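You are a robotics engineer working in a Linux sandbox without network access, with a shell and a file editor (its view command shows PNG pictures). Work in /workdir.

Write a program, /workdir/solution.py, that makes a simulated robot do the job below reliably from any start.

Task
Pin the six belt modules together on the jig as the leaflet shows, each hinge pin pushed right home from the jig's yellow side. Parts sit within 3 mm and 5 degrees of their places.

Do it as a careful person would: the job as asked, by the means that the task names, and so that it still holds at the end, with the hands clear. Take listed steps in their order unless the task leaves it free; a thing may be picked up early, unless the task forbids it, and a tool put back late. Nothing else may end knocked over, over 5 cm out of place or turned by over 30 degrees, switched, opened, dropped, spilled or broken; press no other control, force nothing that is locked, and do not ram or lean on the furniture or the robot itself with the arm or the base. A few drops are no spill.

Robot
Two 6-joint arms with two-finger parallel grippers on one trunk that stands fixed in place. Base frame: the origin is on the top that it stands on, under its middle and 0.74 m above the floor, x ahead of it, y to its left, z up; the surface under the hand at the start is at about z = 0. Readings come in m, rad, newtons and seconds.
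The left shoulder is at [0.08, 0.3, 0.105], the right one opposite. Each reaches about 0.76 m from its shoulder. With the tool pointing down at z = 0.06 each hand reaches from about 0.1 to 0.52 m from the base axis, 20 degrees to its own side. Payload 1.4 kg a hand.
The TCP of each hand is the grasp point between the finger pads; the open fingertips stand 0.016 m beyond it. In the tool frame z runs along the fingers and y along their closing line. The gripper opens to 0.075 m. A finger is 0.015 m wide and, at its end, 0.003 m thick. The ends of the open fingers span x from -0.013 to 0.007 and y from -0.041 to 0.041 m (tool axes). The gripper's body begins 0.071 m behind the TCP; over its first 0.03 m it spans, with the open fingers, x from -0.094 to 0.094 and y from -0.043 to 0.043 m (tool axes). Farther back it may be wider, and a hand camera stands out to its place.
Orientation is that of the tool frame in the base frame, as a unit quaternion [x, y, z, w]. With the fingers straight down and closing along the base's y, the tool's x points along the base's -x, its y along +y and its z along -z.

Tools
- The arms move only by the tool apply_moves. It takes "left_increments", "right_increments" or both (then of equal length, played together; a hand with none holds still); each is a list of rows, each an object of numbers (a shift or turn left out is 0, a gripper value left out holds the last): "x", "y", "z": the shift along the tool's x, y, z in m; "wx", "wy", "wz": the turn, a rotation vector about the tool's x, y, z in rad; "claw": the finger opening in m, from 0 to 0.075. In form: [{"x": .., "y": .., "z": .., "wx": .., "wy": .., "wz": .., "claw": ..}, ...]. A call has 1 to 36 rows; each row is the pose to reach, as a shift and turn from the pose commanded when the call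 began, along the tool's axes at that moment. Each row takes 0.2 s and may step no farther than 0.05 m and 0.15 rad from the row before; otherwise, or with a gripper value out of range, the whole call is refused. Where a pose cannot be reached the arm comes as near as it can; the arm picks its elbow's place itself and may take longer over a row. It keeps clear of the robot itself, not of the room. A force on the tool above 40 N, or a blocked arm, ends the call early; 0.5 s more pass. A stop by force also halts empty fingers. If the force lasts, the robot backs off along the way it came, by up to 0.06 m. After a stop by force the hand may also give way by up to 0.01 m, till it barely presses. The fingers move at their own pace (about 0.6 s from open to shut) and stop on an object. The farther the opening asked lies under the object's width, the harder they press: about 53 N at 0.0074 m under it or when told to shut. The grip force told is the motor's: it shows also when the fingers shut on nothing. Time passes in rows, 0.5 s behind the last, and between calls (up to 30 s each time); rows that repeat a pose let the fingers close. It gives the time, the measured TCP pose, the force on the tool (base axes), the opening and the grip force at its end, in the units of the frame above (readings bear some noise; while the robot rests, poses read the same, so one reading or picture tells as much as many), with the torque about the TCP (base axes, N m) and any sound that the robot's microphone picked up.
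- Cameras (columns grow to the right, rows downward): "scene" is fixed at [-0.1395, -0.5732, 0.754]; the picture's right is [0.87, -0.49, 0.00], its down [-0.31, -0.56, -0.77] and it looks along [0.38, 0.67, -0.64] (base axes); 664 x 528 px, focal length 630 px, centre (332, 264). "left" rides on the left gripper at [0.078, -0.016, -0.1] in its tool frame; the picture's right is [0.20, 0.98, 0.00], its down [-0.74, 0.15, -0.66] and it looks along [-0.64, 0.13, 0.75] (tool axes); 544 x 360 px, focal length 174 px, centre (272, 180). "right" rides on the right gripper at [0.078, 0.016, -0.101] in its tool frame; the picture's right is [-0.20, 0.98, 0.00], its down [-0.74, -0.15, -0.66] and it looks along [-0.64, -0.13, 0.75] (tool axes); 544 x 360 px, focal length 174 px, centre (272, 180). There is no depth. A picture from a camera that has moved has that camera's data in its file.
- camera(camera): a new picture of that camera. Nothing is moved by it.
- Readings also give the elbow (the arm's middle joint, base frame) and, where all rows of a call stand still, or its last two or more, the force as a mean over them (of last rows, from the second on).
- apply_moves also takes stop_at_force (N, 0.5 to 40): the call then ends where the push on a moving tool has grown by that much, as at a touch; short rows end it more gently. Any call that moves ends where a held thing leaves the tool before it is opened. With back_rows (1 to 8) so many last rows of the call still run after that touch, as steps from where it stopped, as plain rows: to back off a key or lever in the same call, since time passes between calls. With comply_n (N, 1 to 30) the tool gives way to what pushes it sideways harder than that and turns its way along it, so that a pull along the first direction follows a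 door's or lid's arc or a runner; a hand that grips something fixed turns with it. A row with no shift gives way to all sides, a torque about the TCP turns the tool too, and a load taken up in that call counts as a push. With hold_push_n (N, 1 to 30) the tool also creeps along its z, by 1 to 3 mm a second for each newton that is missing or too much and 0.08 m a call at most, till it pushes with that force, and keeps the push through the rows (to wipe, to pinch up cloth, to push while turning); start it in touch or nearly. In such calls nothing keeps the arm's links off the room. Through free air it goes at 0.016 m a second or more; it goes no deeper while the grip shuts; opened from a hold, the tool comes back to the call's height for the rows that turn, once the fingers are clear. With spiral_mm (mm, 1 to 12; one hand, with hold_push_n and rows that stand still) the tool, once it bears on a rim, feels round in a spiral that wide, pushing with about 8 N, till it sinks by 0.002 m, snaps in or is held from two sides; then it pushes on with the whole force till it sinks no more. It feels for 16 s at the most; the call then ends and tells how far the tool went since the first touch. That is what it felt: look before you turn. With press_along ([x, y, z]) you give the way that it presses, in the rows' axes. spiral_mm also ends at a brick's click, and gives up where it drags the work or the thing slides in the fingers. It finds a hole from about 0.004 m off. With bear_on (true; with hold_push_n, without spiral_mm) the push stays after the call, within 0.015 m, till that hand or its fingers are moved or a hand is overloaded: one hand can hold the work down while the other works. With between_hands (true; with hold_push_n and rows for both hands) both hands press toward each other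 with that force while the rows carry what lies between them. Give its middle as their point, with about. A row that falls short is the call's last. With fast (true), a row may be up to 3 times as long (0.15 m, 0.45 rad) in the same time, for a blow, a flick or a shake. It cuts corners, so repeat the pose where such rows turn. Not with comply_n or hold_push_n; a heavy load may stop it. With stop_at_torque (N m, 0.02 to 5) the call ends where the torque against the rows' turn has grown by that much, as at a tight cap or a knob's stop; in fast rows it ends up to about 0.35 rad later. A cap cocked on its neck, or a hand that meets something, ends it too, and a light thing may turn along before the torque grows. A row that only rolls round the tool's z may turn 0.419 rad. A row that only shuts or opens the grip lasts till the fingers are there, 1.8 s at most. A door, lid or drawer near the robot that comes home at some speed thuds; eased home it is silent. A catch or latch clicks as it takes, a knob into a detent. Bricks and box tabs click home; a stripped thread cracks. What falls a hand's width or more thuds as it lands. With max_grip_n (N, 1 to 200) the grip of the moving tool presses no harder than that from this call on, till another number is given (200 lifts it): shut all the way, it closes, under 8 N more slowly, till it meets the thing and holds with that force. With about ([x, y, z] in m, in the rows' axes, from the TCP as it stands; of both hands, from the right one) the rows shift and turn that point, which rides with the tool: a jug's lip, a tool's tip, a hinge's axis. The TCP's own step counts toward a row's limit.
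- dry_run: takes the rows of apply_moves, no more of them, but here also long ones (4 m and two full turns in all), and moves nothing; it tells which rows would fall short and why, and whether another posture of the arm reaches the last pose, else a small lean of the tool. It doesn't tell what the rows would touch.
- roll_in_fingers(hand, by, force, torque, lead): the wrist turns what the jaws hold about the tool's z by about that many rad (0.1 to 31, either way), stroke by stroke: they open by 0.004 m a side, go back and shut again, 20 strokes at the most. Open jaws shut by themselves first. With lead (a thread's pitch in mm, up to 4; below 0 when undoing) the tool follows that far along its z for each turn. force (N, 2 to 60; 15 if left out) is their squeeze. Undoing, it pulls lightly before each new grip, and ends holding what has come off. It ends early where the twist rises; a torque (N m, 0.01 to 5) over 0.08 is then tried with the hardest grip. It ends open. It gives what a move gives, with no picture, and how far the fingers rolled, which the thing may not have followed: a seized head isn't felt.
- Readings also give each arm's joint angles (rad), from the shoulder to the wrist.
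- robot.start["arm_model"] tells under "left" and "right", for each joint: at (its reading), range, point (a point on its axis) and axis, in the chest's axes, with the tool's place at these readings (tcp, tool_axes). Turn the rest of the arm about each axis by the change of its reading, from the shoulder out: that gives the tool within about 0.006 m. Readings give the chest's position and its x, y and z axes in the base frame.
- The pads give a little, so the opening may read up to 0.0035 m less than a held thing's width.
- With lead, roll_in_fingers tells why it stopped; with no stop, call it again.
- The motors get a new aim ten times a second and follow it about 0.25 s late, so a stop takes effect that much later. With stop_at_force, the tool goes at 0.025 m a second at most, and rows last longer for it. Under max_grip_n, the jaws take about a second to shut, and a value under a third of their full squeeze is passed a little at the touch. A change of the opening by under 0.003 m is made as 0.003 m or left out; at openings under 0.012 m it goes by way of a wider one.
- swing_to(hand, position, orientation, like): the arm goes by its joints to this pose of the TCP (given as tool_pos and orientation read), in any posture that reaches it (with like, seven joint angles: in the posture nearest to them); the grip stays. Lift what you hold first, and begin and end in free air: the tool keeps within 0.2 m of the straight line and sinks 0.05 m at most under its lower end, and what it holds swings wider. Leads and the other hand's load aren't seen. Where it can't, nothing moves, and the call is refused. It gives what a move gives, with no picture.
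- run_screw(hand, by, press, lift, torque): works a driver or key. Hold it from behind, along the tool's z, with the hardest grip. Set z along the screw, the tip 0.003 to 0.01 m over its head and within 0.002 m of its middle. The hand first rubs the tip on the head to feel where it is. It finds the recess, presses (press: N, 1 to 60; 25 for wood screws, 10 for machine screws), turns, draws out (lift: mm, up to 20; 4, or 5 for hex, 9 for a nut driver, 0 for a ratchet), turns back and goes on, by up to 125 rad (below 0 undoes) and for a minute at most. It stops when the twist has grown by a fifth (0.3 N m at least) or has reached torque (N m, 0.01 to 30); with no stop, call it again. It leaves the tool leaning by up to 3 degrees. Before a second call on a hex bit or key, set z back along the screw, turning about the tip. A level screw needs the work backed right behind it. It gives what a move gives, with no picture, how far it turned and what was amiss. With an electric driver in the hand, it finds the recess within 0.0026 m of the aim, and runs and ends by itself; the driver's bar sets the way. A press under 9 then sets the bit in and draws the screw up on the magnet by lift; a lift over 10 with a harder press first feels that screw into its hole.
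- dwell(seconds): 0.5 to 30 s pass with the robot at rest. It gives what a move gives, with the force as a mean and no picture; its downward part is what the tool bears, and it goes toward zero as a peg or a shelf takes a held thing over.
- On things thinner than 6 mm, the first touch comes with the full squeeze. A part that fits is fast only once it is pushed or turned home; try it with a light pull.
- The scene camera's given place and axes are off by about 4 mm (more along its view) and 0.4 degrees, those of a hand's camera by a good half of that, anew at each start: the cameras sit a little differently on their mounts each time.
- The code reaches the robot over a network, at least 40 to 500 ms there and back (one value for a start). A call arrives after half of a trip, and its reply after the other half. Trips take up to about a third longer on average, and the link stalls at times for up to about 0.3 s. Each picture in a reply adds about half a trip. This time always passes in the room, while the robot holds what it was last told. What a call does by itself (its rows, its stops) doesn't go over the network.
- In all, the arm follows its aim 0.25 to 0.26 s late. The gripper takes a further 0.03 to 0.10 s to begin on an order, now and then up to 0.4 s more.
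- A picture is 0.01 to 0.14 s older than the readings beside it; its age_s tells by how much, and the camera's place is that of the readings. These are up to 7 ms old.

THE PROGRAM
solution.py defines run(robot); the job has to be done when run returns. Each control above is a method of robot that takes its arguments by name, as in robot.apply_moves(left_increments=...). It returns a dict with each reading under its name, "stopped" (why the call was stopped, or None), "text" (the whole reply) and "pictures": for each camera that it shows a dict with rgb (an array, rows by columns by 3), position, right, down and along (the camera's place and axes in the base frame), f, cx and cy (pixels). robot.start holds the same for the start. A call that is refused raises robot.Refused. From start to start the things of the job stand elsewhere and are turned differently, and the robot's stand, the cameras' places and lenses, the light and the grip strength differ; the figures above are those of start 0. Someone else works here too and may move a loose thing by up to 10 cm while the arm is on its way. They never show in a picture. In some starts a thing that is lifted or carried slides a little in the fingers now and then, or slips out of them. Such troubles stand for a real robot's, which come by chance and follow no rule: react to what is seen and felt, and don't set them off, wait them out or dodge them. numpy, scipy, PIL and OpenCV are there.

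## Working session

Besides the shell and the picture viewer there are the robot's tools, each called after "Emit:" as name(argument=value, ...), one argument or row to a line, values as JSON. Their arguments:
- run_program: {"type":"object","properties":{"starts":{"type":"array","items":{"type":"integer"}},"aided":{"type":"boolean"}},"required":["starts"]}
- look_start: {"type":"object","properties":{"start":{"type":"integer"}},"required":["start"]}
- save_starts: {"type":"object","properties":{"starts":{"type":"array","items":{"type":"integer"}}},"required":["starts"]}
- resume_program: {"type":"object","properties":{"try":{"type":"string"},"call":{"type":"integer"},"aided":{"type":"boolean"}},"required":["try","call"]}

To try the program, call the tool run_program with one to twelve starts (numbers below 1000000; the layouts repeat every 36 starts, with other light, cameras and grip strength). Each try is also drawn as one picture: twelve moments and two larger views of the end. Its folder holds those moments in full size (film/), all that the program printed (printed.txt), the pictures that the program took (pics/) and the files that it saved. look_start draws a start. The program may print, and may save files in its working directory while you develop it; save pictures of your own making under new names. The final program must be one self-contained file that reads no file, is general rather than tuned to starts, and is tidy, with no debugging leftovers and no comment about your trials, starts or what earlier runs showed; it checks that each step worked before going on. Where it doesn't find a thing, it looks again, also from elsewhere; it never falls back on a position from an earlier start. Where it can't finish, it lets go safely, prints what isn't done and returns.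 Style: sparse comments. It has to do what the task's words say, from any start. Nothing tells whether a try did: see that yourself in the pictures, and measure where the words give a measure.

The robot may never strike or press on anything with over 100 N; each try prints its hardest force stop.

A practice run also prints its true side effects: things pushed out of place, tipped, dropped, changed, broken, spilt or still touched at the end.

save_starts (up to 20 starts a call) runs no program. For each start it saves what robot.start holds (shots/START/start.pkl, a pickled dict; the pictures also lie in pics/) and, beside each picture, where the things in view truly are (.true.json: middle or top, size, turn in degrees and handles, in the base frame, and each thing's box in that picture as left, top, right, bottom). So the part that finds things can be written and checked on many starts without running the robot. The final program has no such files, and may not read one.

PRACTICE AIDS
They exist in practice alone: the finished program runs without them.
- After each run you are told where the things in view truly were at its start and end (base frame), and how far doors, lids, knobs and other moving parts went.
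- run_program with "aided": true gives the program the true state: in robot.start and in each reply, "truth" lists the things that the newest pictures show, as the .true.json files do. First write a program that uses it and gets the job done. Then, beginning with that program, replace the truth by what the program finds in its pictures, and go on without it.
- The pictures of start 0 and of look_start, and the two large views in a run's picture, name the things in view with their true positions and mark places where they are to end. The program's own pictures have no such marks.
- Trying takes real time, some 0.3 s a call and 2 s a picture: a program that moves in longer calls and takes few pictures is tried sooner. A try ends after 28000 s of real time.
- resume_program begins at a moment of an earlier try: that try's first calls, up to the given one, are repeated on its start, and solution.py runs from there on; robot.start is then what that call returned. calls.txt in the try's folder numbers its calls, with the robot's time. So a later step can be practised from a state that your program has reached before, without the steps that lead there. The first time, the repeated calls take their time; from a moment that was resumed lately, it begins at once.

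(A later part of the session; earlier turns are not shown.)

Emit:
run_program(
  starts=[288,291,307,289,299,302],
  aided=true,
)

```text
start 288: the program ran to its end; ended at 719 s after 318 calls; force stops 0; side effects: none; picture: runs/035_start288/film.png
truly, at the start (base frame, m): belt module middle [0.175, 0.423, 0.008], turned -173.0 degrees; flight module middle [0.296, 0.485, 0.022], turned -102.0 degrees; belt module middle [0.293, 0.366, 0.008], turned -65.0 degrees; belt module middle [0.129, 0.554, 0.008], turned 1.0 degrees; flight module middle [0.034, 0.626, 0.022], turned 70.0 degrees; belt module middle [0.327, 0.648, 0.008], turned 112.0 degrees; hinge pin middle [0.217, -0.003, 0.021], turned -90.0 degrees; hinge pin middle [0.217, -0.048, 0.021], turned -90.0 degrees; hinge pin middle [0.217, -0.089, 0.021], turned -90.0 degrees; hinge pin middle [0.217, -0.134, 0.021], turned -90.0 degrees; hinge pin middle [0.217, -0.175, 0.021], turned -90.0 degrees; leaflet middle [0.462, 0.191, 0.133], turned -84.0 degrees
truly, at the end (base frame, m): belt module middle [0.205, 0.105, 0.044], turned 90.0 degrees; flight module middle [0.205, 0.257, 0.058], turned 90.0 degrees; belt module middle [0.205, 0.219, 0.044], turned 90.0 degrees; belt module middle [0.205, 0.181, 0.044], turned 90.0 degrees; flight module middle [0.205, 0.143, 0.058], turned -90.0 degrees; belt module middle [0.217, 0.423, 0.008], turned 16.0 degrees; hinge pin middle [0.217, -0.003, 0.021], turned -90.0 degrees; hinge pin middle [0.217, -0.048, 0.021], turned -90.0 degrees; hinge pin middle [0.217, -0.089, 0.021], turned -90.0 degrees; hinge pin middle [0.217, -0.134, 0.021], turned -90.0 degrees; hinge pin middle [0.217, -0.175, 0.021], turned -90.0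 degrees
Not done: module 1 is not on the jig; pin 1 is not home; pin 2 is not home; pin 3 is not home; pin 4 is not home; pin 5 is not home
troubles 12 odd 0 calls 319

start 291: the program ran to its end; ended at 1111 s after 518 calls; force stops 0; side effects: none; picture: runs/035_start291/film.png
truly, at the start (base frame, m): belt module middle [0.115, -0.134, 0.008], turned -116.0 degrees; flight module middle [0.253, 0.104, 0.022], turned -89.0 degrees; belt module middle [0.304, -0.12, 0.008], turned -137.0 degrees; belt module middle [0.273, -0.01, 0.008], turned -171.0 degrees; flight module middle [0.135, 0.163, 0.022], turned 179.0 degrees; belt module middle [0.368, 0.107, 0.008], turned 17.0 degrees; hinge pin middle [0.217, -0.403, 0.021], turned -90.0 degrees; hinge pin middle [0.217, -0.448, 0.021], turned -90.0 degrees; hinge pin middle [0.217, -0.489, 0.021], turned -90.0 degrees; hinge pin middle [0.217, -0.534, 0.021], turned -90.0 degrees; hinge pin middle [0.217, -0.575, 0.021], turned -90.0 degrees; leaflet middle [0.503, -0.192, 0.133], turned -86.0 degrees
truly, at the end (base frame, m): belt module middle [0.205, -0.295, 0.044], turned 91.0 degrees; flight module middle [0.205, -0.143, 0.058], turned -90.0 degrees; belt module middle [0.205, -0.105, 0.044], turned -88.0 degrees; belt module middle [0.205, -0.181, 0.044], turned -90.0 degrees; flight module middle [0.205, -0.257, 0.058], turned -90.0 degrees; belt module middle [0.205, -0.219, 0.044], turned 89.0 degrees; hinge pin middle [0.2, -0.124, 0.044], turned -89.0 degrees; hinge pin middle [0.2, -0.162, 0.044], turned -90.0 degrees; hinge pin middle [0.2, -0.2, 0.044], turned -91.0 degrees; hinge pin middle [0.2, -0.276, 0.044], turned -90.0 degrees; hinge pin middle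 [0.199, -0.238, 0.044], turned -90.0 degrees
The belt is pinned.
troubles 2 odd 0 calls 519

start 307: the program ran to its end; ended at 1272 s after 493 calls; force stops 0; side effects: none; picture: runs/035_start307/film.png
truly, at the start (base frame, m): belt module middle [0.216, -0.009, 0.008], turned 138.0 degrees; flight module middle [0.109, -0.021, 0.022], turned 142.0 degrees; belt module middle [0.331, -0.056, 0.008], turned -5.0 degrees; belt module middle [0.048, 0.111, 0.008], turned 170.0 degrees; flight module middle [0.317, 0.085, 0.022], turned 26.0 degrees; belt module middle [0.31, 0.239, 0.008], turned -18.0 degrees; hinge pin middle [0.217, -0.453, 0.021], turned -90.0 degrees; hinge pin middle [0.217, -0.498, 0.021], turned -90.0 degrees; hinge pin middle [0.217, -0.539, 0.021], turned -90.0 degrees; hinge pin middle [0.217, -0.584, 0.021], turned -90.0 degrees; hinge pin middle [0.217, -0.625, 0.021], turned -90.0 degrees; leaflet middle [0.501, -0.299, 0.133], turned -95.0 degrees
truly, at the end (base frame, m): belt module middle [0.205, -0.155, 0.044], turned 92.0 degrees; flight module middle [0.205, -0.307, 0.058], turned 91.0 degrees; belt module middle [0.205, -0.231, 0.044], turned 91.0 degrees; belt module middle [0.205, -0.269, 0.044], turned 90.0 degrees; flight module middle [0.205, -0.193, 0.058], turned 90.0 degrees; belt module middle [0.205, -0.345, 0.044], turned 90.0 degrees; hinge pin middle [0.217, -0.453, 0.021], turned -90.0 degrees; hinge pin middle [0.2, -0.174, 0.044], turned -89.0 degrees; hinge pin middle [0.2, -0.25, 0.044], turned -90.0 degrees; hinge pin middle [0.2, -0.212, 0.044], turned -90.0 degrees; hinge pin middle [0.296, -0.247, 0.005], turned 1.0 degrees
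Not done: pin 4 is not home; pin 5 is not home
troubles 7 odd 0 calls 494

start 289: the program ran to its end; ended at 907 s after 426 calls; force stops 0; side effects: none; picture: runs/035_start289/film.png
truly, at the start (base frame, m): belt module middle [0.116, 0.112, 0.008], turned -112.0 degrees; flight module middle [0.525, 0.203, 0.022], turned 113.0 degrees; belt module middle [0.419, 0.126, 0.008], turned -92.0 degrees; belt module middle [0.319, 0.247, 0.008], turned -65.0 degrees; flight module middle [0.232, 0.43, 0.022], turned -1.0 degrees; belt module middle [0.359, 0.425, 0.008], turned -37.0 degrees; hinge pin middle [0.267, -0.253, 0.021], turned -90.0 degrees; hinge pin middle [0.267, -0.298, 0.021], turned -90.0 degrees; hinge pin middle [0.267, -0.339, 0.021], turned -90.0 degrees; hinge pin middle [0.267, -0.384, 0.021], turned -90.0 degrees; hinge pin middle [0.267, -0.425, 0.021], turned -90.0 degrees; leaflet middle [0.512, -0.169, 0.133], turned -75.0 degrees
truly, at the end (base frame, m): belt module middle [0.255, -0.069, 0.044], turned -90.0 degrees; flight module middle [0.255, -0.107, 0.058], turned 90.0 degrees; belt module middle [0.255, -0.145, 0.044], turned -90.0 degrees; belt module middle [0.255, 0.045, 0.044], turned -89.0 degrees; flight module middle [0.255, 0.007, 0.058], turned -88.0 degrees; belt module middle [0.255, -0.031, 0.044], turned -89.0 degrees; hinge pin middle [0.249, -0.088, 0.044], turned -90.0 degrees; hinge pin middle [0.25, -0.012, 0.044], turned -88.0 degrees; hinge pin middle [0.25, 0.026, 0.044], turned -88.0 degrees; hinge pin middle [0.25, -0.05, 0.044], turned -90.0 degrees; hinge pin middle [0.25, -0.126, 0.044], turned -90.0 degrees
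The belt is pinned.
troubles 1 odd 1 calls 427

start 299: the program ran to its end; ended at 359 s after 135 calls; force stops 0; side effects: none; picture: runs/035_start299/film.png
truly, at the start (base frame, m): belt module middle [0.033, -0.113, 0.008], turned -111.0 degrees; flight module middle [0.282, 0.097, 0.022], turned 160.0 degrees; belt module middle [0.252, -0.011, 0.008], turned 165.0 degrees; belt module middle [0.144, 0.008, 0.008], turned -81.0 degrees; flight module middle [0.131, 0.203, 0.022], turned -59.0 degrees; belt module middle [0.439, 0.175, 0.008], turned 118.0 degrees; hinge pin middle [0.167, -0.403, 0.021], turned -90.0 degrees; hinge pin middle [0.167, -0.448, 0.021], turned -90.0 degrees; hinge pin middle [0.167, -0.489, 0.021], turned -90.0 degrees; hinge pin middle [0.167, -0.534, 0.021], turned -90.0 degrees; hinge pin middle [0.167, -0.575, 0.021], turned -90.0 degrees
truly, at the end (base frame, m): belt module middle [0.033, -0.113, 0.008], turned -111.0 degrees; flight module middle [0.155, -0.143, 0.058], turned 90.0 degrees; belt module middle [0.155, -0.181, 0.044], turned 89.0 degrees; belt module middle [0.155, -0.105, 0.044], turned -90.0 degrees; flight module middle [0.131, 0.203, 0.022], turned -59.0 degrees; belt module middle [0.155, -0.219, 0.044], turned 90.0 degrees; hinge pin middle [0.167, -0.403, 0.021], turned -90.0 degrees; hinge pin middle [0.167, -0.448, 0.021], turned -90.0 degrees; hinge pin middle [0.167, -0.489, 0.021], turned -90.0 degrees; hinge pin middle [0.167, -0.534, 0.021], turned -90.0 degrees; hinge pin middle [0.167, -0.575, 0.021], turned -90.0 degrees
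Not done: module 5 is not on the jig; module 6 is not on the jig; pin 5 is not home; pin 4 is not home; pin 3 is not home; pin 2 is not home; pin 1 is not home
troubles 4 odd 0 calls 136

start 302: the program ran to its end; ended at 891 s after 340 calls; force stops 0; side effects: none; picture: runs/035_start302/film.png
truly, at the start (base frame, m): belt module middle [-0.009, 0.414, 0.008], turned -54.0 degrees; flight module middle [0.329, 0.511, 0.022], turned 165.0 degrees; belt module middle [0.247, 0.398, 0.008], turned -37.0 degrees; belt module middle [0.191, 0.596, 0.008], turned -12.0 degrees; flight module middle [0.049, 0.609, 0.022], turned 58.0 degrees; belt module middle [0.411, 0.631, 0.008], turned -84.0 degrees; hinge pin middle [0.167, 0.047, 0.021], turned -90.0 degrees; hinge pin middle [0.167, 0.002, 0.021], turned -90.0 degrees; hinge pin middle [0.167, -0.039, 0.021], turned -90.0 degrees; hinge pin middle [0.167, -0.084, 0.021], turned -90.0 degrees; hinge pin middle [0.167, -0.125, 0.021], turned -90.0 degrees; leaflet middle [0.447, 0.218, 0.133], turned -83.0 degrees
truly, at the end (base frame, m): belt module middle [0.155, 0.155, 0.044], turned 90.0 degrees; flight module middle [0.155, 0.193, 0.058], turned -88.0 degrees; belt module middle [0.155, 0.269, 0.044], turned 90.0 degrees; belt module middle [0.155, 0.345, 0.044], turned 90.0 degrees; flight module middle [0.155, 0.307, 0.058], turned -90.0 degrees; belt module middle [0.155, 0.231, 0.044], turned 90.0 degrees; hinge pin middle [0.293, -0.052, 0.005], turned 180.0 degrees; hinge pin middle [0.167, 0.002, 0.021], turned -90.0 degrees; hinge pin middle [0.167, -0.039, 0.021], turned -90.0 degrees; hinge pin middle [0.167, -0.084, 0.021], turned -90.0 degrees; hinge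 pin middle [0.167, -0.125, 0.021], turned -90.0 degrees
Not done: pin 2 is not home; pin 1 is not home; pin 3 is not home; pin 4 is not home; pin 5 is not home
troubles 18 odd 15 calls 341
```

```bash
cd /workdir && cat src/d_belief.py src/f_motion.py
```

```text
# ---------------------------------------------------------------- what is believed to be where

class Unknown:
    """Six numbers of the belief."""

    def __init__(self, world, value, sigma):
        self.world, self.value = world, value
        self.slot = slice(len(world.cov), len(world.cov) + 6)
        world.cov = np.pad(world.cov, (0, 6))
        world.unknowns.append(self)
        self.forget(sigma)

    def forget(self, sigma):
        self.fade(0.0, sigma)

    def fade(self, kept, sigma):
        cov = self.world.cov
        cov[self.slot] *= kept
        cov[:, self.slot] *= kept
        self.doubt(np.sqrt(1 - kept ** 2) * np.asarray(sigma))

    def doubt(self, sigma):
        self.world.cov[self.slot, self.slot] += np.diag(np.square(sigma))

    def shift(self, step):
        self.value = self.value + step


class Body(Unknown):
    """A pose on a parent (a body, an arm, or None for the table), uncertain in its own axes."""

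    def __init__(self, world, kind, T, sigma, parent=None):
        super().__init__(world, T, sigma)
        self.kind, self.parent, self.present = kind, parent, kind is not None

    @property
    def shape(self):
        return SHAPES[self.kind]

    @property
    def pose(self):
        return self.value if self.parent is None else self.parent.pose @ self.value

    @property
    def place(self):
        return self.pose[:3, 3]

    def put(self, T, sigma, parent=None):
        self.value, self.parent, self.present = T, parent, True
        self.forget(sigma)

    def rock(self, pivot, sigma):
        """Doubts the turn about a point of its own."""
        A = twist_at(pivot)[:, 3:] * sigma
        self.world.cov[self.slot, self.slot] += A @ A.T

    def shift(self, step):
        self.value = self.value @ pose(step[:3], rot(step[3:]))

    def sway(self):
        """How the body moves, as a twist about the base origin, with each number of the belief."""
        H = np.zeros((6, len(self.world.cov))) if self.parent is None else self.parent.sway()
        H[:, self.slot] += twist_at(self.place) @ np.kron(np.eye(2), self.pose[:3, :3])
        return H


def twist_at(point):
    A = np.eye(6)
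    A[:3, 3:] = skew(point)
    return A


def spread(along, up, tilt, yaw):
    return np.array([along, along, up, tilt, tilt, yaw])


class World:
    def __init__(self):
        self.cov, self.unknowns, self.arms = np.zeros((0, 0)), [], []

    @property
    def bodies(self):
        return [u for u in self.unknowns if isinstance(u, Body) and u.present]

    def shift(self, step):
        for unknown in self.unknowns:
            if step[unknown.slot].any():
                unknown.shift(step[unknown.slot])

    def save(self):
        return self.cov.copy(), [dict(vars(u)) for u in self.unknowns]

    def restore(self, saved):
        self.cov = saved[0].copy()
        for unknown, state in zip(self.unknowns, saved[1]):
            vars(unknown).update(state)


def cast(bodies, origin, rays):
    """For unit rays: the distance to what is hit first, its colour and its number in bodies (-1: none)."""
    with np.errstate(divide="ignore"):
        depth = np.where(rays[:, 2] < 0, (-MM - origin[2]) / rays[:, 2], 9.0)
    colour, owner = np.where(rays[:, 2] < 0, TABLE, OTHER), np.full(len(rays), -1)
    for number, body in enumerate(bodies):
        T = inv(body.pose)
        start, local = carry(T, origin), rays @ T[:3, :3].T
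        for solid in body.shape.solids:
            toward = solid.centre - start
            near = np.flatnonzero((local @ toward) ** 2 > toward @ toward - solid.radius ** 2)
            if len(near):
                entry = solid.entry(start, local[near])
                first = entry < depth[near]
                depth[near[first]], colour[near[first]], owner[near[first]] = entry[first], solid.colour, number
    return depth, colour, owner


# ---------------------------------------------------------------- the arms

def beads(*strings):
    """Balls (x, y, z, radius) from rows (first, last, count) in mm."""
    return np.vstack([np.linspace(*string) for string in strings]) * MM


def skin(shape, spacing):
    """Points on the edges of a shape's solids."""
    points = np.vstack([np.linspace(a, b, int(norm(b - a) / spacing) + 2)
                        for solid in shape for a, b, _, _ in Solid(solid.corners / MM, OTHER).edges])
    return points[np.unique((points / (.4 * spacing)).round(), axis=0, return_index=True)[1]]


# Balls that fill the trunk and the links, each in its own frame; the gripper's are in the tool's.
TORSO = beads([(0, 0, 10, 58), (0, 0, 20, 58), 2], [(0, 0, 60, 40), (-8, 0, 90, 40), 2], [(-14, 0, 110, 28), (-155, 0, 560, 28), 14])
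POST = [beads([(0, 0, 20, 39), (0, 0, 62, 39), 3], [(20, -14, 105, 38), (20, 14, 105, 38), 2]),
        beads([(0, 0, 40, 34), (0, 0, 240, 34), 8])]
LINKS = [beads([(0, 0, 0, 50), (-50, 0, 40, 50), 3], [(-60, 0, 75, 33), (-60, 0, 215, 33), 6]),
         beads([(0, -10, 0, 36), (0, 10, 0, 36), 2], [(-25, 0, 40, 35), (-55, 0, 74, 35), 2]),
         beads([(0, 0, 0, 35), (0, 0, 50, 35), 3]),
         beads(*([(x, -38, -76, 19), (x, 38, -76, 19), 5] for x in (-78, -55, -30, -7)),
               [(-10, 0, -115, 12), (60, -16, -120, 12), 5], [(87, -16, -111, 23), (87, -16, -111, 23), 1])]
# The robot itself keeps these shells of the same links and of a finger off the rounded boxes (centre, half size, radius)
# of each arm's foot, turret and upper arm, of the trunk and of its mast.
SHELLS = [beads([(-58, 0, 76, 39), (-58, 0, 216, 32), 6]),
          beads([(-2, -10, 7, 43), (6, 10, 0, 42), 2], [(-24, 0, 42, 36), (-70, 0, 77, 33), 3]),
          beads([(0, 0, -10, 32), (1, -1, 60, 31), 3]),
          beads([(-71, -20, -83, 28), (-76, 23, -72, 21), 4], [(-41, -27, -81, 18), (-43, 27, -77, 17), 4],
                [(-6, -20, -78, 21), (-9, 32, -80, 16), 5], [(-9, 5, -115, 9), (65, -18, -125, 9), 6],
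                [(81, -19, -110, 19), (98, -15, -109, 6), 2])]
FINGER_SHELL = beads([(2, 1, 9, 9), (0, 9, -15, 7), 4], [(-8, -1, 11, 6), (-36, 9, -30, 10), 5],
                     [(2, 1, -5, 9), (0, 23, -63, 9), 4], [(-20, 8, -31, 10), (-79, 13, -63, 20), 5])
FOOT, TURRET, UPPER_ARM, TRUNK, MAST = (np.array(boxes) * MM for boxes in (
    [(0, 0, 32, 33, 99, 32, 5)], [(10, 0, 84, 1, 29, 4, 28), (21, 0, 104, 8, 2, 4, 36)],
    [(0, 0, 22, 7, 6, 21, 35), (-1, 0, 160, 5, 6, 90, 27)], [(-5, 0, 17, 17, 11, 17, 36), (-1, 0, 65, 8, 6, 20, 21)],
    [(-2, 0, 239, 8, 3, 241, 13)]))
FIXED = [(pose(BASES[0]), FOOT), (pose(BASES[1]), FOOT), (pose(), TRUNK), (pose([-.008, 0, .11], rot(-.335 * Y)), MAST)]
FINGER_SKIN = skin(SHAPES["finger+"].blocks, 5 * MM)
LOAD_SKIN = {kind: skin(SHAPES[kind].blocks, 12 * MM) for kind in (WHITE, BLUE, ORANGE)}
MOUNT = pose([.078, -.016, -.101], Rotation.from_matrix(
    [[.2035, -.7386, -.6427], [.9791, .1535, .1337], [0, -.6564, .7544]]).as_matrix())

OPEN = 0.075
BRISK = 0.19                                                    # m / s
STIFFNESS = np.array([80, 80, 80, 10, 10, 10])                  # N m / rad
FRICTION = np.array([.003, .0055, .005, .004, .003, .004])       # rad by which a moving joint trails
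BIAS = np.array([.02, .02, .02, .04, .04, .04])                 # how far the joints truly stand from their readings
PLAY = np.array([.003, .004, .004, .006, .006, .006])           # the part of that which changes with posture
SHIVER = np.outer(np.linspace(.023, .005, 11) * (-1) ** np.arange(11), [.6, 1, -1, 1, .8, .8])


class Trouble(Exception):
    """A step did not work out."""


class NoWay(Trouble):
    """No hand can take a step at all."""


class Arm:
    def __init__(self, world, robot, hand):
        self.world, self.robot, self.hand, self.side = world, robot, hand, SIDE[hand]
        self.bias, self.play = Unknown(world, np.zeros(6), BIAS), Unknown(world, np.zeros(6), PLAY)
        mount = np.diag([1, self.side, 1, 1]) @ MOUNT @ np.diag([self.side, 1, 1, 1])
        self.camera = Body(world, None, mount, spread(2 * MM, 2 * MM, .003, .003), self)
        self.fingers = [Body(world, kind, pose(), np.zeros(6), self) for kind in ("finger+", "finger-")]
        self.gripper = self.fingers + [Body(world, "palm", pose(), np.zeros(6), self)]
        self.read, self.cached = np.zeros(6), (None, None)
        self.note(robot.start)
        self.command = tool_pose(hand, self.read)
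        world.arms.append(self)

    def note(self, reply):
        read = np.delete(np.array(reply[self.hand + "_joint angles"], float), 2)
        miss = reply[self.hand + "_tool_pos"] - tool_pose(self.hand, read)[:3, 3]
        J = jacobian(self.hand, read)[:3]
        self.latest = read + J.T @ np.linalg.solve(J @ J.T + .002 * np.eye(3), miss), reply[self.hand + "_width"]
        self.assume(*self.latest)

    def assume(self, read, width):
        kept = np.exp(-norm(read - self.read))
        self.play.value = kept * self.play.value
        self.play.fade(kept, PLAY)
        self.read, self.width = read, width
        for finger, side in zip(self.fingers, (1, -1)):
            finger.value = pose(side * width / 2 * Y)

    @property
    def offset(self):
        return self.bias.value + self.play.value

    @property
    def q(self):
        return self.read + self.offset

    @property
    def other(self):
        return next(arm for arm in self.world.arms if arm is not self)

    @property
    def pose(self):
        key = self.q.tobytes()
        if key != self.cached[0]:
            self.cached = key, tool_pose(self.hand, self.q)
        return self.cached[1]

    @property
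    def load(self):
        return next((b for b in self.world.bodies if b.parent is self and b not in self.gripper), None)

    def sway(self):
        H = np.zeros((6, len(self.world.cov)))
        H[:, self.bias.slot] = H[:, self.play.slot] = twist_at(self.pose[:3, 3]) @ jacobian(self.hand, self.q)
        return H

    def balls(self, q, links=LINKS, first=2):
        frames = link_frames(self.hand, q)
        places = np.concatenate([carry(frames[..., k, :, :], balls[:, :3] * [1, self.side, 1]) for k, balls in enumerate(links, first)], -2)
        radii = np.broadcast_to(np.vstack(links)[:, 3:], places.shape[:-1] + (1,))
        return np.concatenate([places, radii], -1)

    # -- room to move

    def room(self, qs, width, load=None, ignore=(), floor=0.0, alone=False):
        """Per posture, three clearances: of the bulky parts, of the fingers and the load (kind, pose), and from the robot."""
        balls = self.balls(qs)
        fine = [(FINGER_SKIN + width / 2 * Y) * [1, side, 1] for side in (1, -1)]
        held = carry(load[1], LOAD_SKIN[load[0]]) if load else np.zeros((0, 3))
        fine = carry(tool_pose(self.hand, qs), np.vstack([*fine, held]))
        things = [(b.shape, b.pose) for b in self.world.bodies if not isinstance(b.parent, Arm) and b not in ignore]
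        bulky = (np.minimum(nearness(things, balls[..., :3], .08), self.world.inward(balls)) - balls[..., 3]).min(1)
        slim = np.minimum(nearness(things, fine, .03), fine[..., 2] - floor).min(1)
        others = self.other.parked if alone else self.other.q
        return np.array([bulky, slim, np.min([self.berth(qs - self.offset, width, others - self.other.offset),
                                              self.berth(qs, width, others, held[::4]) + 4 * MM], 0)])

    def berth(self, qs, width, others, held=np.zeros((0, 3))):
        """How far the robot's own check is from stopping the arm, with the other arm in this posture."""
        fingers = [(FINGER_SHELL + [0, width / 2, 0, 0]) * [1, side, 1, 1] for side in (1, -1)]
        hand = np.vstack([SHELLS[3], *fingers, np.insert(held * [1, self.side, 1], 3, 4 * MM, 1)])
        balls, own, far = self.balls(qs, [*SHELLS[:3], hand]), link_frames(self.hand, qs), link_frames(self.other.hand, others)
        gaps = [clearance(balls, T, boxes) for T, boxes in FIXED + [(own[:, 0], TURRET), (far[0], TURRET), (far[1], UPPER_ARM)]]
        gaps.append(clearance(balls[:, len(SHELLS[0]) + len(SHELLS[1]):], own[:, 1], UPPER_ARM))
        return np.min(gaps + [apart(balls, self.other.balls(others)) - 10 * MM], 0)

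    def indoors(self, q):
        balls = self.balls(q)
        return (self.world.inward(balls) - balls[:, 3]).min() > .015

    @property
    def parked(self):
        """Turned as far away from the other arm as the room allows, and right round if the jig stands close by."""
        if self.world.jig.present and norm(self.world.jig.place - BASES[0] * [1, self.side, 1]) < .19:
            return lookout(-2.5, .8)
        return next(filter(self.indoors, PARKINGS), PARKINGS[-1])

    def park(self):
        if norm(self.q - self.parked) > .25:
            self.go(self.route(self.parked, self.width), BRISK)

    def route(self, goal, width):
        """Joint waypoints to the goal that keep clear of everything known."""
        start, load = self.q, self.load and (self.load.kind, self.load.value)
        wanted = np.minimum([.012, .018, .02], self.room(np.array([start, goal]), width, load, floor=.04).min(1) - MM)

        def clear(a, b):
            qs = np.linspace(a, b, int(abs(b - a).max() / .035) + 2)
            return all((self.room(part, width, load, floor=.04).T >= wanted).all() for part in (qs[::5], qs))

        rng = np.random.default_rng(0)
        for size in np.r_[0, np.linspace(.05, 1, 300)]:
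            vias = [start + (goal - start) * share + size * np.array([.5, .6, .5, .4, .2, .6]) * rng.normal(size=6) - [0, .6 * size, 0, 0, 0, 0]
                    for share in np.sort(rng.random(rng.integers(1, 3) * (size > 0)))]
            path = [start, *(np.clip(via, LOW + [.1, .1, .45, .1, .3, .1], HIGH - .1) for via in vias), goal]
            if all(map(clear, path, path[1:])):
                return path[1:]
        raise Trouble(f"the {self.hand} arm finds no free way")

    # -- moving

    def nominal(self, qs):
        """The tool's poses as the robot reads them at these true joint postures."""
        return tool_pose(self.hand, np.clip(np.array(qs) - self.offset, LOW, HIGH))

    def rows(self, poses, claw):
        rows, last = [], np.zeros(3)
        for T in inv(self.command) @ poses:
            turn = rotvec(T[:3, :3])
            last = min(turn, turn - 2 * np.pi * unit(turn), key=lambda vector: norm(vector - last))
            rows.append(dict(zip(("x", "y", "z", "wx", "wy", "wz"), map(float, np.r_[T[:3, 3], last]))))
        if claw is not None:
            rows[0]["claw"] = float(np.clip(claw, 0, OPEN))
        return {self.hand + "_increments": rows}

    def send(self, qs, claw=None):
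        """Plays true joint postures, one a row."""
        poses = self.nominal(qs)
        while len(poses):
            turns = np.array([norm(gap(self.command, T)[3:]) for T in poses[1:36]])
            count = 1 + np.cumprod(turns < 2.6).sum()
            try:
                reply = self.robot.apply_moves(**self.rows(poses[:count], claw))
            except self.robot.Refused as why:
                raise Trouble(f"a move was refused: {why}") from why
            for arm in self.world.arms:
                arm.note(reply)
            self.command, poses = poses[count - 1], poses[count:]
            lag = gap(self.command, tool_pose(self.hand, self.read))
            if reply["stopped"] or any("out of reach" in key for key in reply) or norm(lag[:3]) > .02 or norm(lag[3:]) > .08:
                self.command = tool_pose(self.hand, self.read)
                raise Trouble(f"the {self.hand} arm fell short: {reply['stopped'] or 'out of reach or held up'}")

    def paced(self, path, speed):
        """Rows along joint waypoints that begin at the commanded posture and ease in and out."""
        rows, start = [], self.aimed
        for a, b in zip([start, *path], path):
            poses = tool_pose(self.hand, np.linspace(a, b, 9))
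            steps = np.array([gap(A, B) for A, B in zip(poses, poses[1:])])
            count = int(8 * max(norm(steps[:, :3]).max() / (.2 * speed), norm(steps[:, 3:]).max() / .1)) + 1
            if count > 3:
                shares = np.cumsum(np.r_[.3, .6, np.ones(count - 1), .6, .3])
            else:
                shares = np.arange(1., count + 1)
            rows += [a + (b - a) * share / shares[-1] for share in shares]
        return rows

    def go(self, path, speed=.15, claw=None, settle=False):
        """Follows joint waypoints. To settle is to shake off the joints' friction at the end."""
        rows = self.paced(path, speed)
        moves = np.diff([self.q, *rows], axis=0)
        rows = list(rows + FRICTION * np.tanh(moves / .002))
        shivers = path[-1] + SHIVER
        shivers = shivers[self.berth(shivers - self.offset, self.width, self.other.read) > 2 * MM]
        rows += [*shivers, path[-1]] if settle else rows[-1:]
        self.send(rows, claw)
        if settle:
            self.command = nudged(self.command, .35 * gap(self.command, tool_pose(self.hand, self.read)))

    @property
    def aimed(self):
        return joints_for(self.hand, self.command) + self.offset

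    def inch(self, T):
        """A short move in which each joint's command leads it by what friction was seen to take."""
        start, goal = self.aimed, self.posture(T)
        way = np.sign(goal - self.q)
        end = np.where(abs(goal - self.q) < .001, start, goal + way * np.clip((start - self.q) * way, .9 * FRICTION, 4 * FRICTION))
        self.send([end, end])

    def trim(self, T, tolerance, tries=4):
        """Corrects until the tool is near enough, and gives the miss that is left."""
        for _ in range(tries):
            if (abs(gap(self.pose, T)[:3]) > tolerance).any():
                self.inch(T)
        return gap(self.pose, T)[:3]

    def grip(self, opening):
        rows = self.paced([self.q if opening else self.aimed], BRISK)
        self.send(rows + rows[-1:] * 3, opening)

    def press(self, T, force):
        """Leans on something at this pose: the joints are sent as far beyond it as the force will bend them."""
        q = self.posture(T)
        bend = jacobian(self.hand, q)[:3].T @ force / STIFFNESS
        rise = np.linspace(0, 1, int(norm(force) / 1.5) + 3)[1:]
        self.send([q + share * bend for share in (*rise, 1, *rise[::-1], 0)])
        self.play.doubt(PLAY)

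    def posture(self, T):
        q = joints_for(self.hand, T)
        if slack(q - self.offset) < 0:
            raise Trouble(f"the {self.hand} arm cannot reach that far")
        return q

    def travel(self, T, claw=None):
        if claw is not None and claw < self.width - 5 * MM:
            self.grip(claw)
        self.go(self.route(self.posture(T), max(self.width, claw or 0)), claw=claw)

    def slide(self, *poses, speed=.06, claw=None, settle=False):
        """Goes to poses near at hand on straight lines."""
        rows = []
        for A, B in zip((self.pose,) + poses, poses):
            count = int(norm(gap(A, B)[:3]) / .03) + 1
            rows += [self.posture(nudged(A, gap(A, B) * (k + 1) / count)) for k in range(count)]
        self.go(rows, speed, claw, settle)


def nearness(things, points, far, table=True):
    """Distance of points from the table and from things (shape, pose), exact up to far."""
    distance = points[..., 2].copy() if table else np.full(points.shape[:-1], far)
    for shape, T in things:
        local = carry(inv(T), points)
        near = ((local > shape.corners.min(0) - far) & (local < shape.corners.max(0) + far)).all(-1)
        if near.any():
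            distance[near] = np.min([distance[near]] + [block.outside(local[near]) for block in shape.blocks], 0)
    return distance


def clearance(balls, T, boxes):
    """The least gap between balls and rounded boxes in a frame, per posture."""
    local = (balls[..., :3] - T[..., None, :3, 3]) @ T[..., :3, :3]
    return np.min([norm(np.maximum(abs(local - b[:3]) - b[3:6], 0)) - b[6] - balls[..., 3] for b in boxes], (0, 2))


def apart(a, b):
    """The least gap between moving balls and balls at rest, per posture."""
    square = dot(a[..., :3], a[..., :3])[..., None] + dot(b[:, :3], b[:, :3]) - 2 * a[..., :3] @ b[:, :3].T
    return (np.sqrt(np.maximum(square, 0)) - a[..., 3:] - b[:, 3]).min((1, 2))
```

```bash
cd /workdir && cat src/g_scene.py
```

```text
# ---------------------------------------------------------------- finding things

def level(x, y, z, yaw=0.0):
    return pose([x, y, z], rot(yaw * Z))


def lookout(heading, reach=0.0):
    return np.array([heading, -.35 + reach, 1.87 - 1.6 * reach, 1.42, np.pi / 2, 0])


def seat(number):
    return pose([0, PEGS[number], BELT_HEIGHT])


def head_of(T):
    return carry(T, HEAD_MIDDLE * X)


LYING = spread(20 * MM, .1 * MM, .001, .15)
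CRADLED = np.array([1.2 * MM, .7 * MM, .3 * MM, 0, .004, .012])
SEATED = np.array([.4 * MM, .4 * MM, .1 * MM, .003, .003, .012])
HINGED = np.array([2 * MM, .5 * MM, .5 * MM, 0, 0, 0])
PIN_SLOPE = .068                    # of a pin that lies on the table
ENTRY = PIN_HALF - PIN_NECK         # how far a pin is from home when its tip meets the belt
PARKINGS = [lookout(heading, .35) for heading in np.linspace(-1.5, 0, 11)]


class Scene(World):
    def __init__(self, robot):
        super().__init__()
        self.robot, self.samples = robot, {}
        for hand in SIDE:
            Arm(self, robot, hand)
        shot = robot.start["pictures"]["scene"]
        axes = Rotation.from_matrix(np.stack([shot["right"], shot["down"], shot["along"]], 1)).as_matrix()
        self.camera = Body(self, None, pose(shot["position"], axes), spread(4 * MM, 6 * MM, .006, .006))
        self.jig, self.rack, self.leaflet = map(self.missing, ("jig", "rack", "leaflet"))
        self.modules = [self.missing(colour) for colour in BELT]
        self.pins = [self.missing(ORANGE) for _ in HINGES]

    def missing(self, kind):
        body = Body(self, kind, pose(), np.zeros(6))
        body.present = False
        return body

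    def view(self, arm=None):
        name = arm.hand if arm else "scene"
        picture = self.robot.camera(camera=name)["pictures"][name]
        samples = self.samples.setdefault(name, [])
        samples += [picture["rgb"]][:len(samples) < 4]
        return View(self, arm.camera if arm else self.camera, picture, table_colour(samples))

    def now(self):
        for arm in self.arms:
            arm.assume(*arm.latest)

    def family(self, body):
        return [body] + [b for b in self.bodies if b.parent is body]

    def on_jig(self, parts, y):
        return next((p for p in parts if p.present and p.parent is self.jig and abs(p.value[1, 3] - y) < .015), None)

    def hinge(self, number, out=0.0):
        """The pose of a pin in a hinge, so far short of home."""
        module = self.on_jig(self.modules, PEGS[number])
        mouth = carry(module.value if module else seat(number), [-BELT_HALF_WIDTH, HINGES[0] - PEGS[0], 0])
        return self.jig.pose @ pose(mouth - (PIN_NECK + out) * X)

    def out(self, pin, number):
        return -carry(inv(self.hinge(number)), pin.place)[0]

    def stray(self, pin, number):
        """How far a pin's head is off its hinge's axis."""
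        return head_of(pin.pose) - head_of(self.hinge(number, self.out(pin, number)))

    def hang(self, pin, number, out, droop=0.0):
        """Puts a pin into a hinge; the further it stands out, the more it sags and sways about the mouth."""
        play, mouth = MM / max(ENTRY - 6 * MM - out, 8 * MM), (PIN_NECK + out) * X
        sag = pose(mouth) @ turned(-max(play, droop) * Y) @ pose(-mouth)
        pin.put(inv(self.jig.pose) @ self.hinge(number, out) @ sag, HINGED, self.jig)
        pin.rock(mouth, [0, .7 * play, play])

    def make_way(self, arm):
        for other in self.arms:
            if other is not arm:
                other.park()

    def inward(self, points):
        """How far points are inside the free space: the jig is at the bench's middle, a cabinet by its near left corner."""
        (x, y), half = (self.jig.place[:2], .72) if self.jig.present else ((0, 0), 0)
        corner = (x - .19, y + .63) if self.jig.present else (.03, .39)
        return np.min([max(x + .46, .56) - points[..., 0], max(y + half, .47) - points[..., 1], points[..., 1] - min(y - half, -.47),
                       norm(np.maximum((points[..., :2] - corner) * [1, -1], 0))], 0)

    def fit(self, view, body, least=.62, tries=250):
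        """Updates the belief from a picture if the body shows in it about where expected."""
        saved = self.save()
        score = Fit(view, self.family(body)).run(tries)
        if score < least:
            self.restore(saved)
        return score >= least

    def best(self, body, guesses, sigma, least=.5, tries=250):
        """Fits the body from several guesses (view, pose) and keeps the best outcome."""
        saved, winner = self.save(), None
        for view, T in guesses:
            view.recall()
            body.put(T, sigma, body.parent if body.present else None)
            score = Fit(view, self.family(body)).run(tries) * (.85 + .15 * ramp(self.shown(view, body), .1, .7))
            if score > least:
                least, winner = score, (view, self.save())
            self.restore(saved)
        if winner:
            winner[0].recall()
            self.restore(winner[1])
        return winner and winner[0]

    def confirm(self, body, views, first):
        for view in sorted(views, key=lambda view: -self.shown(view, body)):
            if view is not first and self.shown(view, body) > .4:
                self.fit(view, body, tries=800)

    def shown(self, view, body):
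        """The share of a body that a picture should show."""
        view.recall()
        seen = carry(inv(view.camera.pose) @ body.pose, body.shape.points[::10])
        uv = view.pixels(seen)
        return np.mean((seen[:, 2] > .02) & view.inside(uv) & view.at(view.beyond_gripper([body]), uv))

    def screened(self, view, load):
        """The share of a part in the hand that lies behind things on the table."""
        sights = carry(load.pose, load.shape.points[::5]) - view.camera.place
        things = [body for body in self.bodies if not isinstance(body.parent, Arm)]
        return np.mean(cast(things, view.camera.place, unit(sights))[0] < norm(sights) - 12 * MM)

    def blobs(self, views, colour, height, least):
        for view in views:
            view.recall()
            for place, area, table in view.blobs(colour, height, least):
                if table > (.5 if colour == WHITE else .2) and not (self.leaflet.present and self.behind_leaflet(view, place)):
                    yield view, place, area

    def behind_leaflet(self, view, place):
        sight = place - view.camera.place
        return cast([self.leaflet], view.camera.place, unit(sight)[None])[0][0] < norm(sight)

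    def nearest_blobs(self, views, colour, height, least):
        """The nearest patch of each picture, those seen largest first."""
        blobs = [max(found, key=lambda blob: -norm(blob[1] - view.camera.place))
                 for view in views for found in [list(self.blobs([view], colour, height, least))] if found]
        return sorted(blobs, key=lambda blob: norm(blob[1] - blob[0].camera.place) / blob[0].focal ** .5)

    def find_jig(self, views):
        guesses = [(view, level(place[0] + 22 * MM, place[1] + y, 0))
                   for view, place, _ in self.nearest_blobs(views, YELLOW, 12 * MM, 1200 * MM ** 2)[:4] for y in HINGES]
        first = self.best(self.jig, guesses, [12 * MM, 15 * MM, 0, 0, 0, .04], .7, 800)
        if first:
            self.confirm(self.jig, views, first)

    def find_rack(self, views):
        for pin, cradle in zip(self.pins, CRADLES):
            pin.put(pose(cradle), CRADLED, self.rack)
        guesses = [(view, pose(place - cradle - HEAD_MIDDLE * X))
                   for view, place, _ in self.nearest_blobs(views, ORANGE, CRADLES[0, 2], 60 * MM ** 2)[:4] for cradle in CRADLES]
        first = self.best(self.rack, guesses, [6 * MM, 6 * MM, 0, 0, 0, .04], .7, 600)
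        if first:
            self.confirm(self.rack, views, first)
        for pin in self.pins:
            pin.present = self.rack.present

    def find_leaflet(self, views):
        """By its foot: paper above, table in front and beyond the ends."""
        along = np.linspace(-.2, .2, 21)
        paper = [(.41 * z, y, z) for y in along for z in (.006, .014)]
        table = [(x, y, 0) for y in along for x in (-.007, -.02)]
        ends = [[(x, side * y, 0) for y in (.22, .235) for x in (-.005, .003)] for side in (1, -1)]
        sides = [[(.41 * z, side * y, z) for y in (.19, .203) for z in (.01, .03)] for side in (1, -1)]
        parts = [(paper, WHITE, 3), (table, TABLE, 3)] + [(p, TABLE, 1) for p in ends] + [(p, WHITE, 1) for p in sides]
        centre, size = np.array([.42, self.jig.place[1], 0]), np.array([.2, .35, .6])
        for blur, cells in ((3, (41, 29, 17)), (1, (11, 21, 11))):
            grid = centre + size * np.stack(np.meshgrid(*(np.linspace(-1, 1, n) for n in cells)), -1).reshape(-1, 3)
            poses = np.tile(pose(), (len(grid), 1, 1))
            poses[:, :2, 3], poses[:, :3, :3] = grid[:, :2], Rotation.from_rotvec(grid[:, 2:] * Z).as_matrix()
            sums = np.zeros((len(parts), 2, len(grid)))
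            for view in views:
                view.recall()
                free, eye = view.beyond_gripper(), inv(view.camera.pose)
                for total, (points, colour, _) in zip(sums, parts):
                    seen = carry(np.float32(eye @ poses), np.float32(points))
                    uv = view.pixels(seen)
                    weight = (seen[..., 2] > .05) * view.inside(uv) * view.at(free, uv) / np.maximum(norm(seen), .3) ** 2
                    total += (weight * view.at(view.soft(blur), uv, colour)).mean(1), weight.mean(1)
            score = np.average(np.log((sums[:, 0] + .4) / (sums[:, 1] + 1)), 0, [part[2] for part in parts])
            centre, size = grid[score.argmax()], 2.5 * size / np.array(cells) * [1, 2, 1]
        if np.exp(score.max()) > .6:
            self.leaflet.put(level(*centre[:2], 0, centre[2]), np.zeros(6))

    def elbow_room(self, places, but=None):
        """How far places are from the nearest known thing."""
        things = [(b.shape, b.pose) for b in self.bodies if b is not but and not isinstance(b.parent, Arm)]
        return nearness(things, places, .1, table=False)

    def spare(self, place, but=None):
        return self.elbow_room(np.array([[*place[:2], 12 * MM]]), but)[0] > 8 * MM

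    def find_module(self, module, views, near=None):
        """Looks for a module of this colour that isn't accounted for, the nearest first."""
        module.present = False
        blobs = [blob for blob in self.blobs(views, module.kind, 14 * MM, 450 * MM ** 2) if blob[2] < 9000 * MM ** 2]
        blobs.sort(key=lambda blob: norm(blob[1] - (blob[0].camera.place if near is None else near)) / blob[0].focal)
        for view, place, _ in blobs:
            if self.spare(place) and (near is None or norm(place - near) < .15):
                guesses = [(view, level(*place[:2], MODULE_HALF_HEIGHT, yaw)) for yaw in np.arange(6) * np.pi / 6]
                if self.best(module, guesses, LYING * [.4, .4, 1, 1, 1, 1], .63) and self.spare(module.place, module):
                    return True
                module.present = False
        return False

    def stray_heads(self, views):
        """Orange patches that no known pin accounts for, as (view, eye, direction), the closest looks first."""
        heads, sights = [head_of(pin.pose) for pin in self.pins if pin.present], []
        for view, place, _ in self.blobs(views, ORANGE, HEAD_RADIUS, 40 * MM ** 2):
            eye = view.camera.place
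            if all(norm(np.cross(head - eye, unit(place - eye))) > 9 * MM for head in heads):
                sights.append((norm(place - eye) / view.focal, view, eye, unit(place - eye)))
        return [sight[1:] for sight in sorted(sights, key=lambda sight: sight[0])]

    def toppled(self, head, yaw):
        """A pin's pose once its shaft has sunk onto whatever is there; None if it has no room."""
        poses = np.array([pose(head, rot(yaw * Z) @ rot(pitch * Y)) for pitch in np.arange(-.6, 1, .02)]) @ pose(-HEAD_MIDDLE * X)
        things = [(b.shape, b.pose) for b in self.bodies if not isinstance(b.parent, Arm)]
        free = nearness(things, carry(poses, np.outer(np.linspace(-15, 30, 10) * MM, X)), .01).min(1) > 1.7 * MM
        return poses[np.flatnonzero(free)[-1]] if free.any() else None

    def heads(self, views):
        """Places of stray heads that two pictures agree on, each with those pictures."""
        found = []
        for (first, eye, ray), (second, other_eye, other_ray) in itertools.combinations(self.stray_heads(views)[:8], 2):
            across = np.cross(ray, other_ray)
            if first is not second and norm(across) > .25:
                near, _, miss = np.linalg.solve(np.c_[ray, -other_ray, unit(across)], other_eye - eye)
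                head = eye + near * ray + miss / 2 * unit(across)
                if abs(miss) < 6 * MM and -.004 < head[2] < .09 and all(norm(head - place) > 8 * MM for place, _ in found):
                    found.append((head, (second, first)))
        return found

    def lairs(self, pin, head):
        """Puts a pin in turn in each way that it could lie with its head here, and tells how likely that way is."""
        for n in range(len(HINGES)):
            out, *aside = carry(inv(self.hinge(n)), head) - HEAD_MIDDLE * X
            if self.on_jig(self.modules, PEGS[n]) and -ENTRY < out < 5 * MM and norm(aside) < 5 * MM - out / 2.5:
                self.hang(pin, n, -out, np.arctan2(-aside[1], 6 * MM - out) * (out < -30 * MM))
                yield .2
        for cradle in CRADLES:
            if norm(head_of(self.rack.pose @ pose(cradle)) - head) < 8 * MM:
                pin.put(pose(cradle), CRADLED, self.rack)
                yield .08
        for yaw in degrees(0, 350, 10):
            if head[2] < 11 * MM:
                T = pose([*head[:2], HEAD_RADIUS], rot(yaw * Z) @ rot(PIN_SLOPE * Y)) @ pose(-HEAD_MIDDLE * X)
                pin.put(T, [2 * MM, 3.5 * MM, .2 * MM, 0, .003, .08])
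                yield .04
            if head[2] > 8 * MM and (T := self.toppled(head, yaw)) is not None:
                pin.put(T, [2 * MM, 3.5 * MM, 4 * MM, 0, .1, .08])
                yield 0

    def find_pin(self, pin, views):
        pin.present = False
        for head, pair in self.heads(views):
            saved, least, winner = self.save(), .5, None
            for favour in self.lairs(pin, head):
                scores = []
                for view in pair:
                    view.recall()
                    scores.append(Fit(view, [pin]).run(150))
                if np.mean(scores) + favour > least:
                    least, winner = np.mean(scores) + favour, self.save()
                self.restore(saved)
            log('   pin?', head * 1e3, round(least, 2))
            if winner:
                self.restore(winner)
                log('   found pin', pin.place * 1e3, pin.pose[:3, 0] * 100, pin.parent and pin.parent.kind)
                return

    def matches(self, view, body):
        """How well the picture bears out a part's colour where it should show; None if too little of it should."""
        v, u = np.nonzero(cv2.erode(view.outline(body), np.ones((3, 3))) & view.beyond_gripper([body]))
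        bodies = self.bodies
        _, colour, owner = cast(bodies, view.camera.place, view.rays(np.c_[u, v]))
        own = (owner == bodies.index(body)) & (colour == body.kind)
        return view.maps[body.kind][v[own], u[own]].mean() if own.sum() > 20 else None

    @property
    def lost(self):
        return [body for body in (self.jig, self.rack, *self.modules, *self.pins) if not body.present]

    def survey(self, views):
        for body, find in ((self.jig, self.find_jig), (self.rack, self.find_rack), (self.leaflet, self.find_leaflet)):
            if self.jig.present != (body is self.jig) and not body.present:
                find(views)
        for parts, find in ((self.modules, self.find_module), (self.pins, self.find_pin)):
            for part in parts:
                if not part.present and self.rack.present:
                    find(part, views)
        self.now()

    def look_around(self, headings, reach):
        views = []
        for arm in self.arms:
            for heading in headings:
                with contextlib.suppress(Trouble, StopIteration):
                    q = next(filter(arm.indoors, (lookout(heading, reach + more) for more in (0, .12, .24))))
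                    self.make_way(arm)
                    arm.go(arm.route(q, OPEN), BRISK, None if arm.load else OPEN)
                    views.append(self.view(arm))
                    Fit(views[-1], arm.fingers).run()
        self.make_way(None)
        views.append(self.view())
        self.survey(views)
        return views
```

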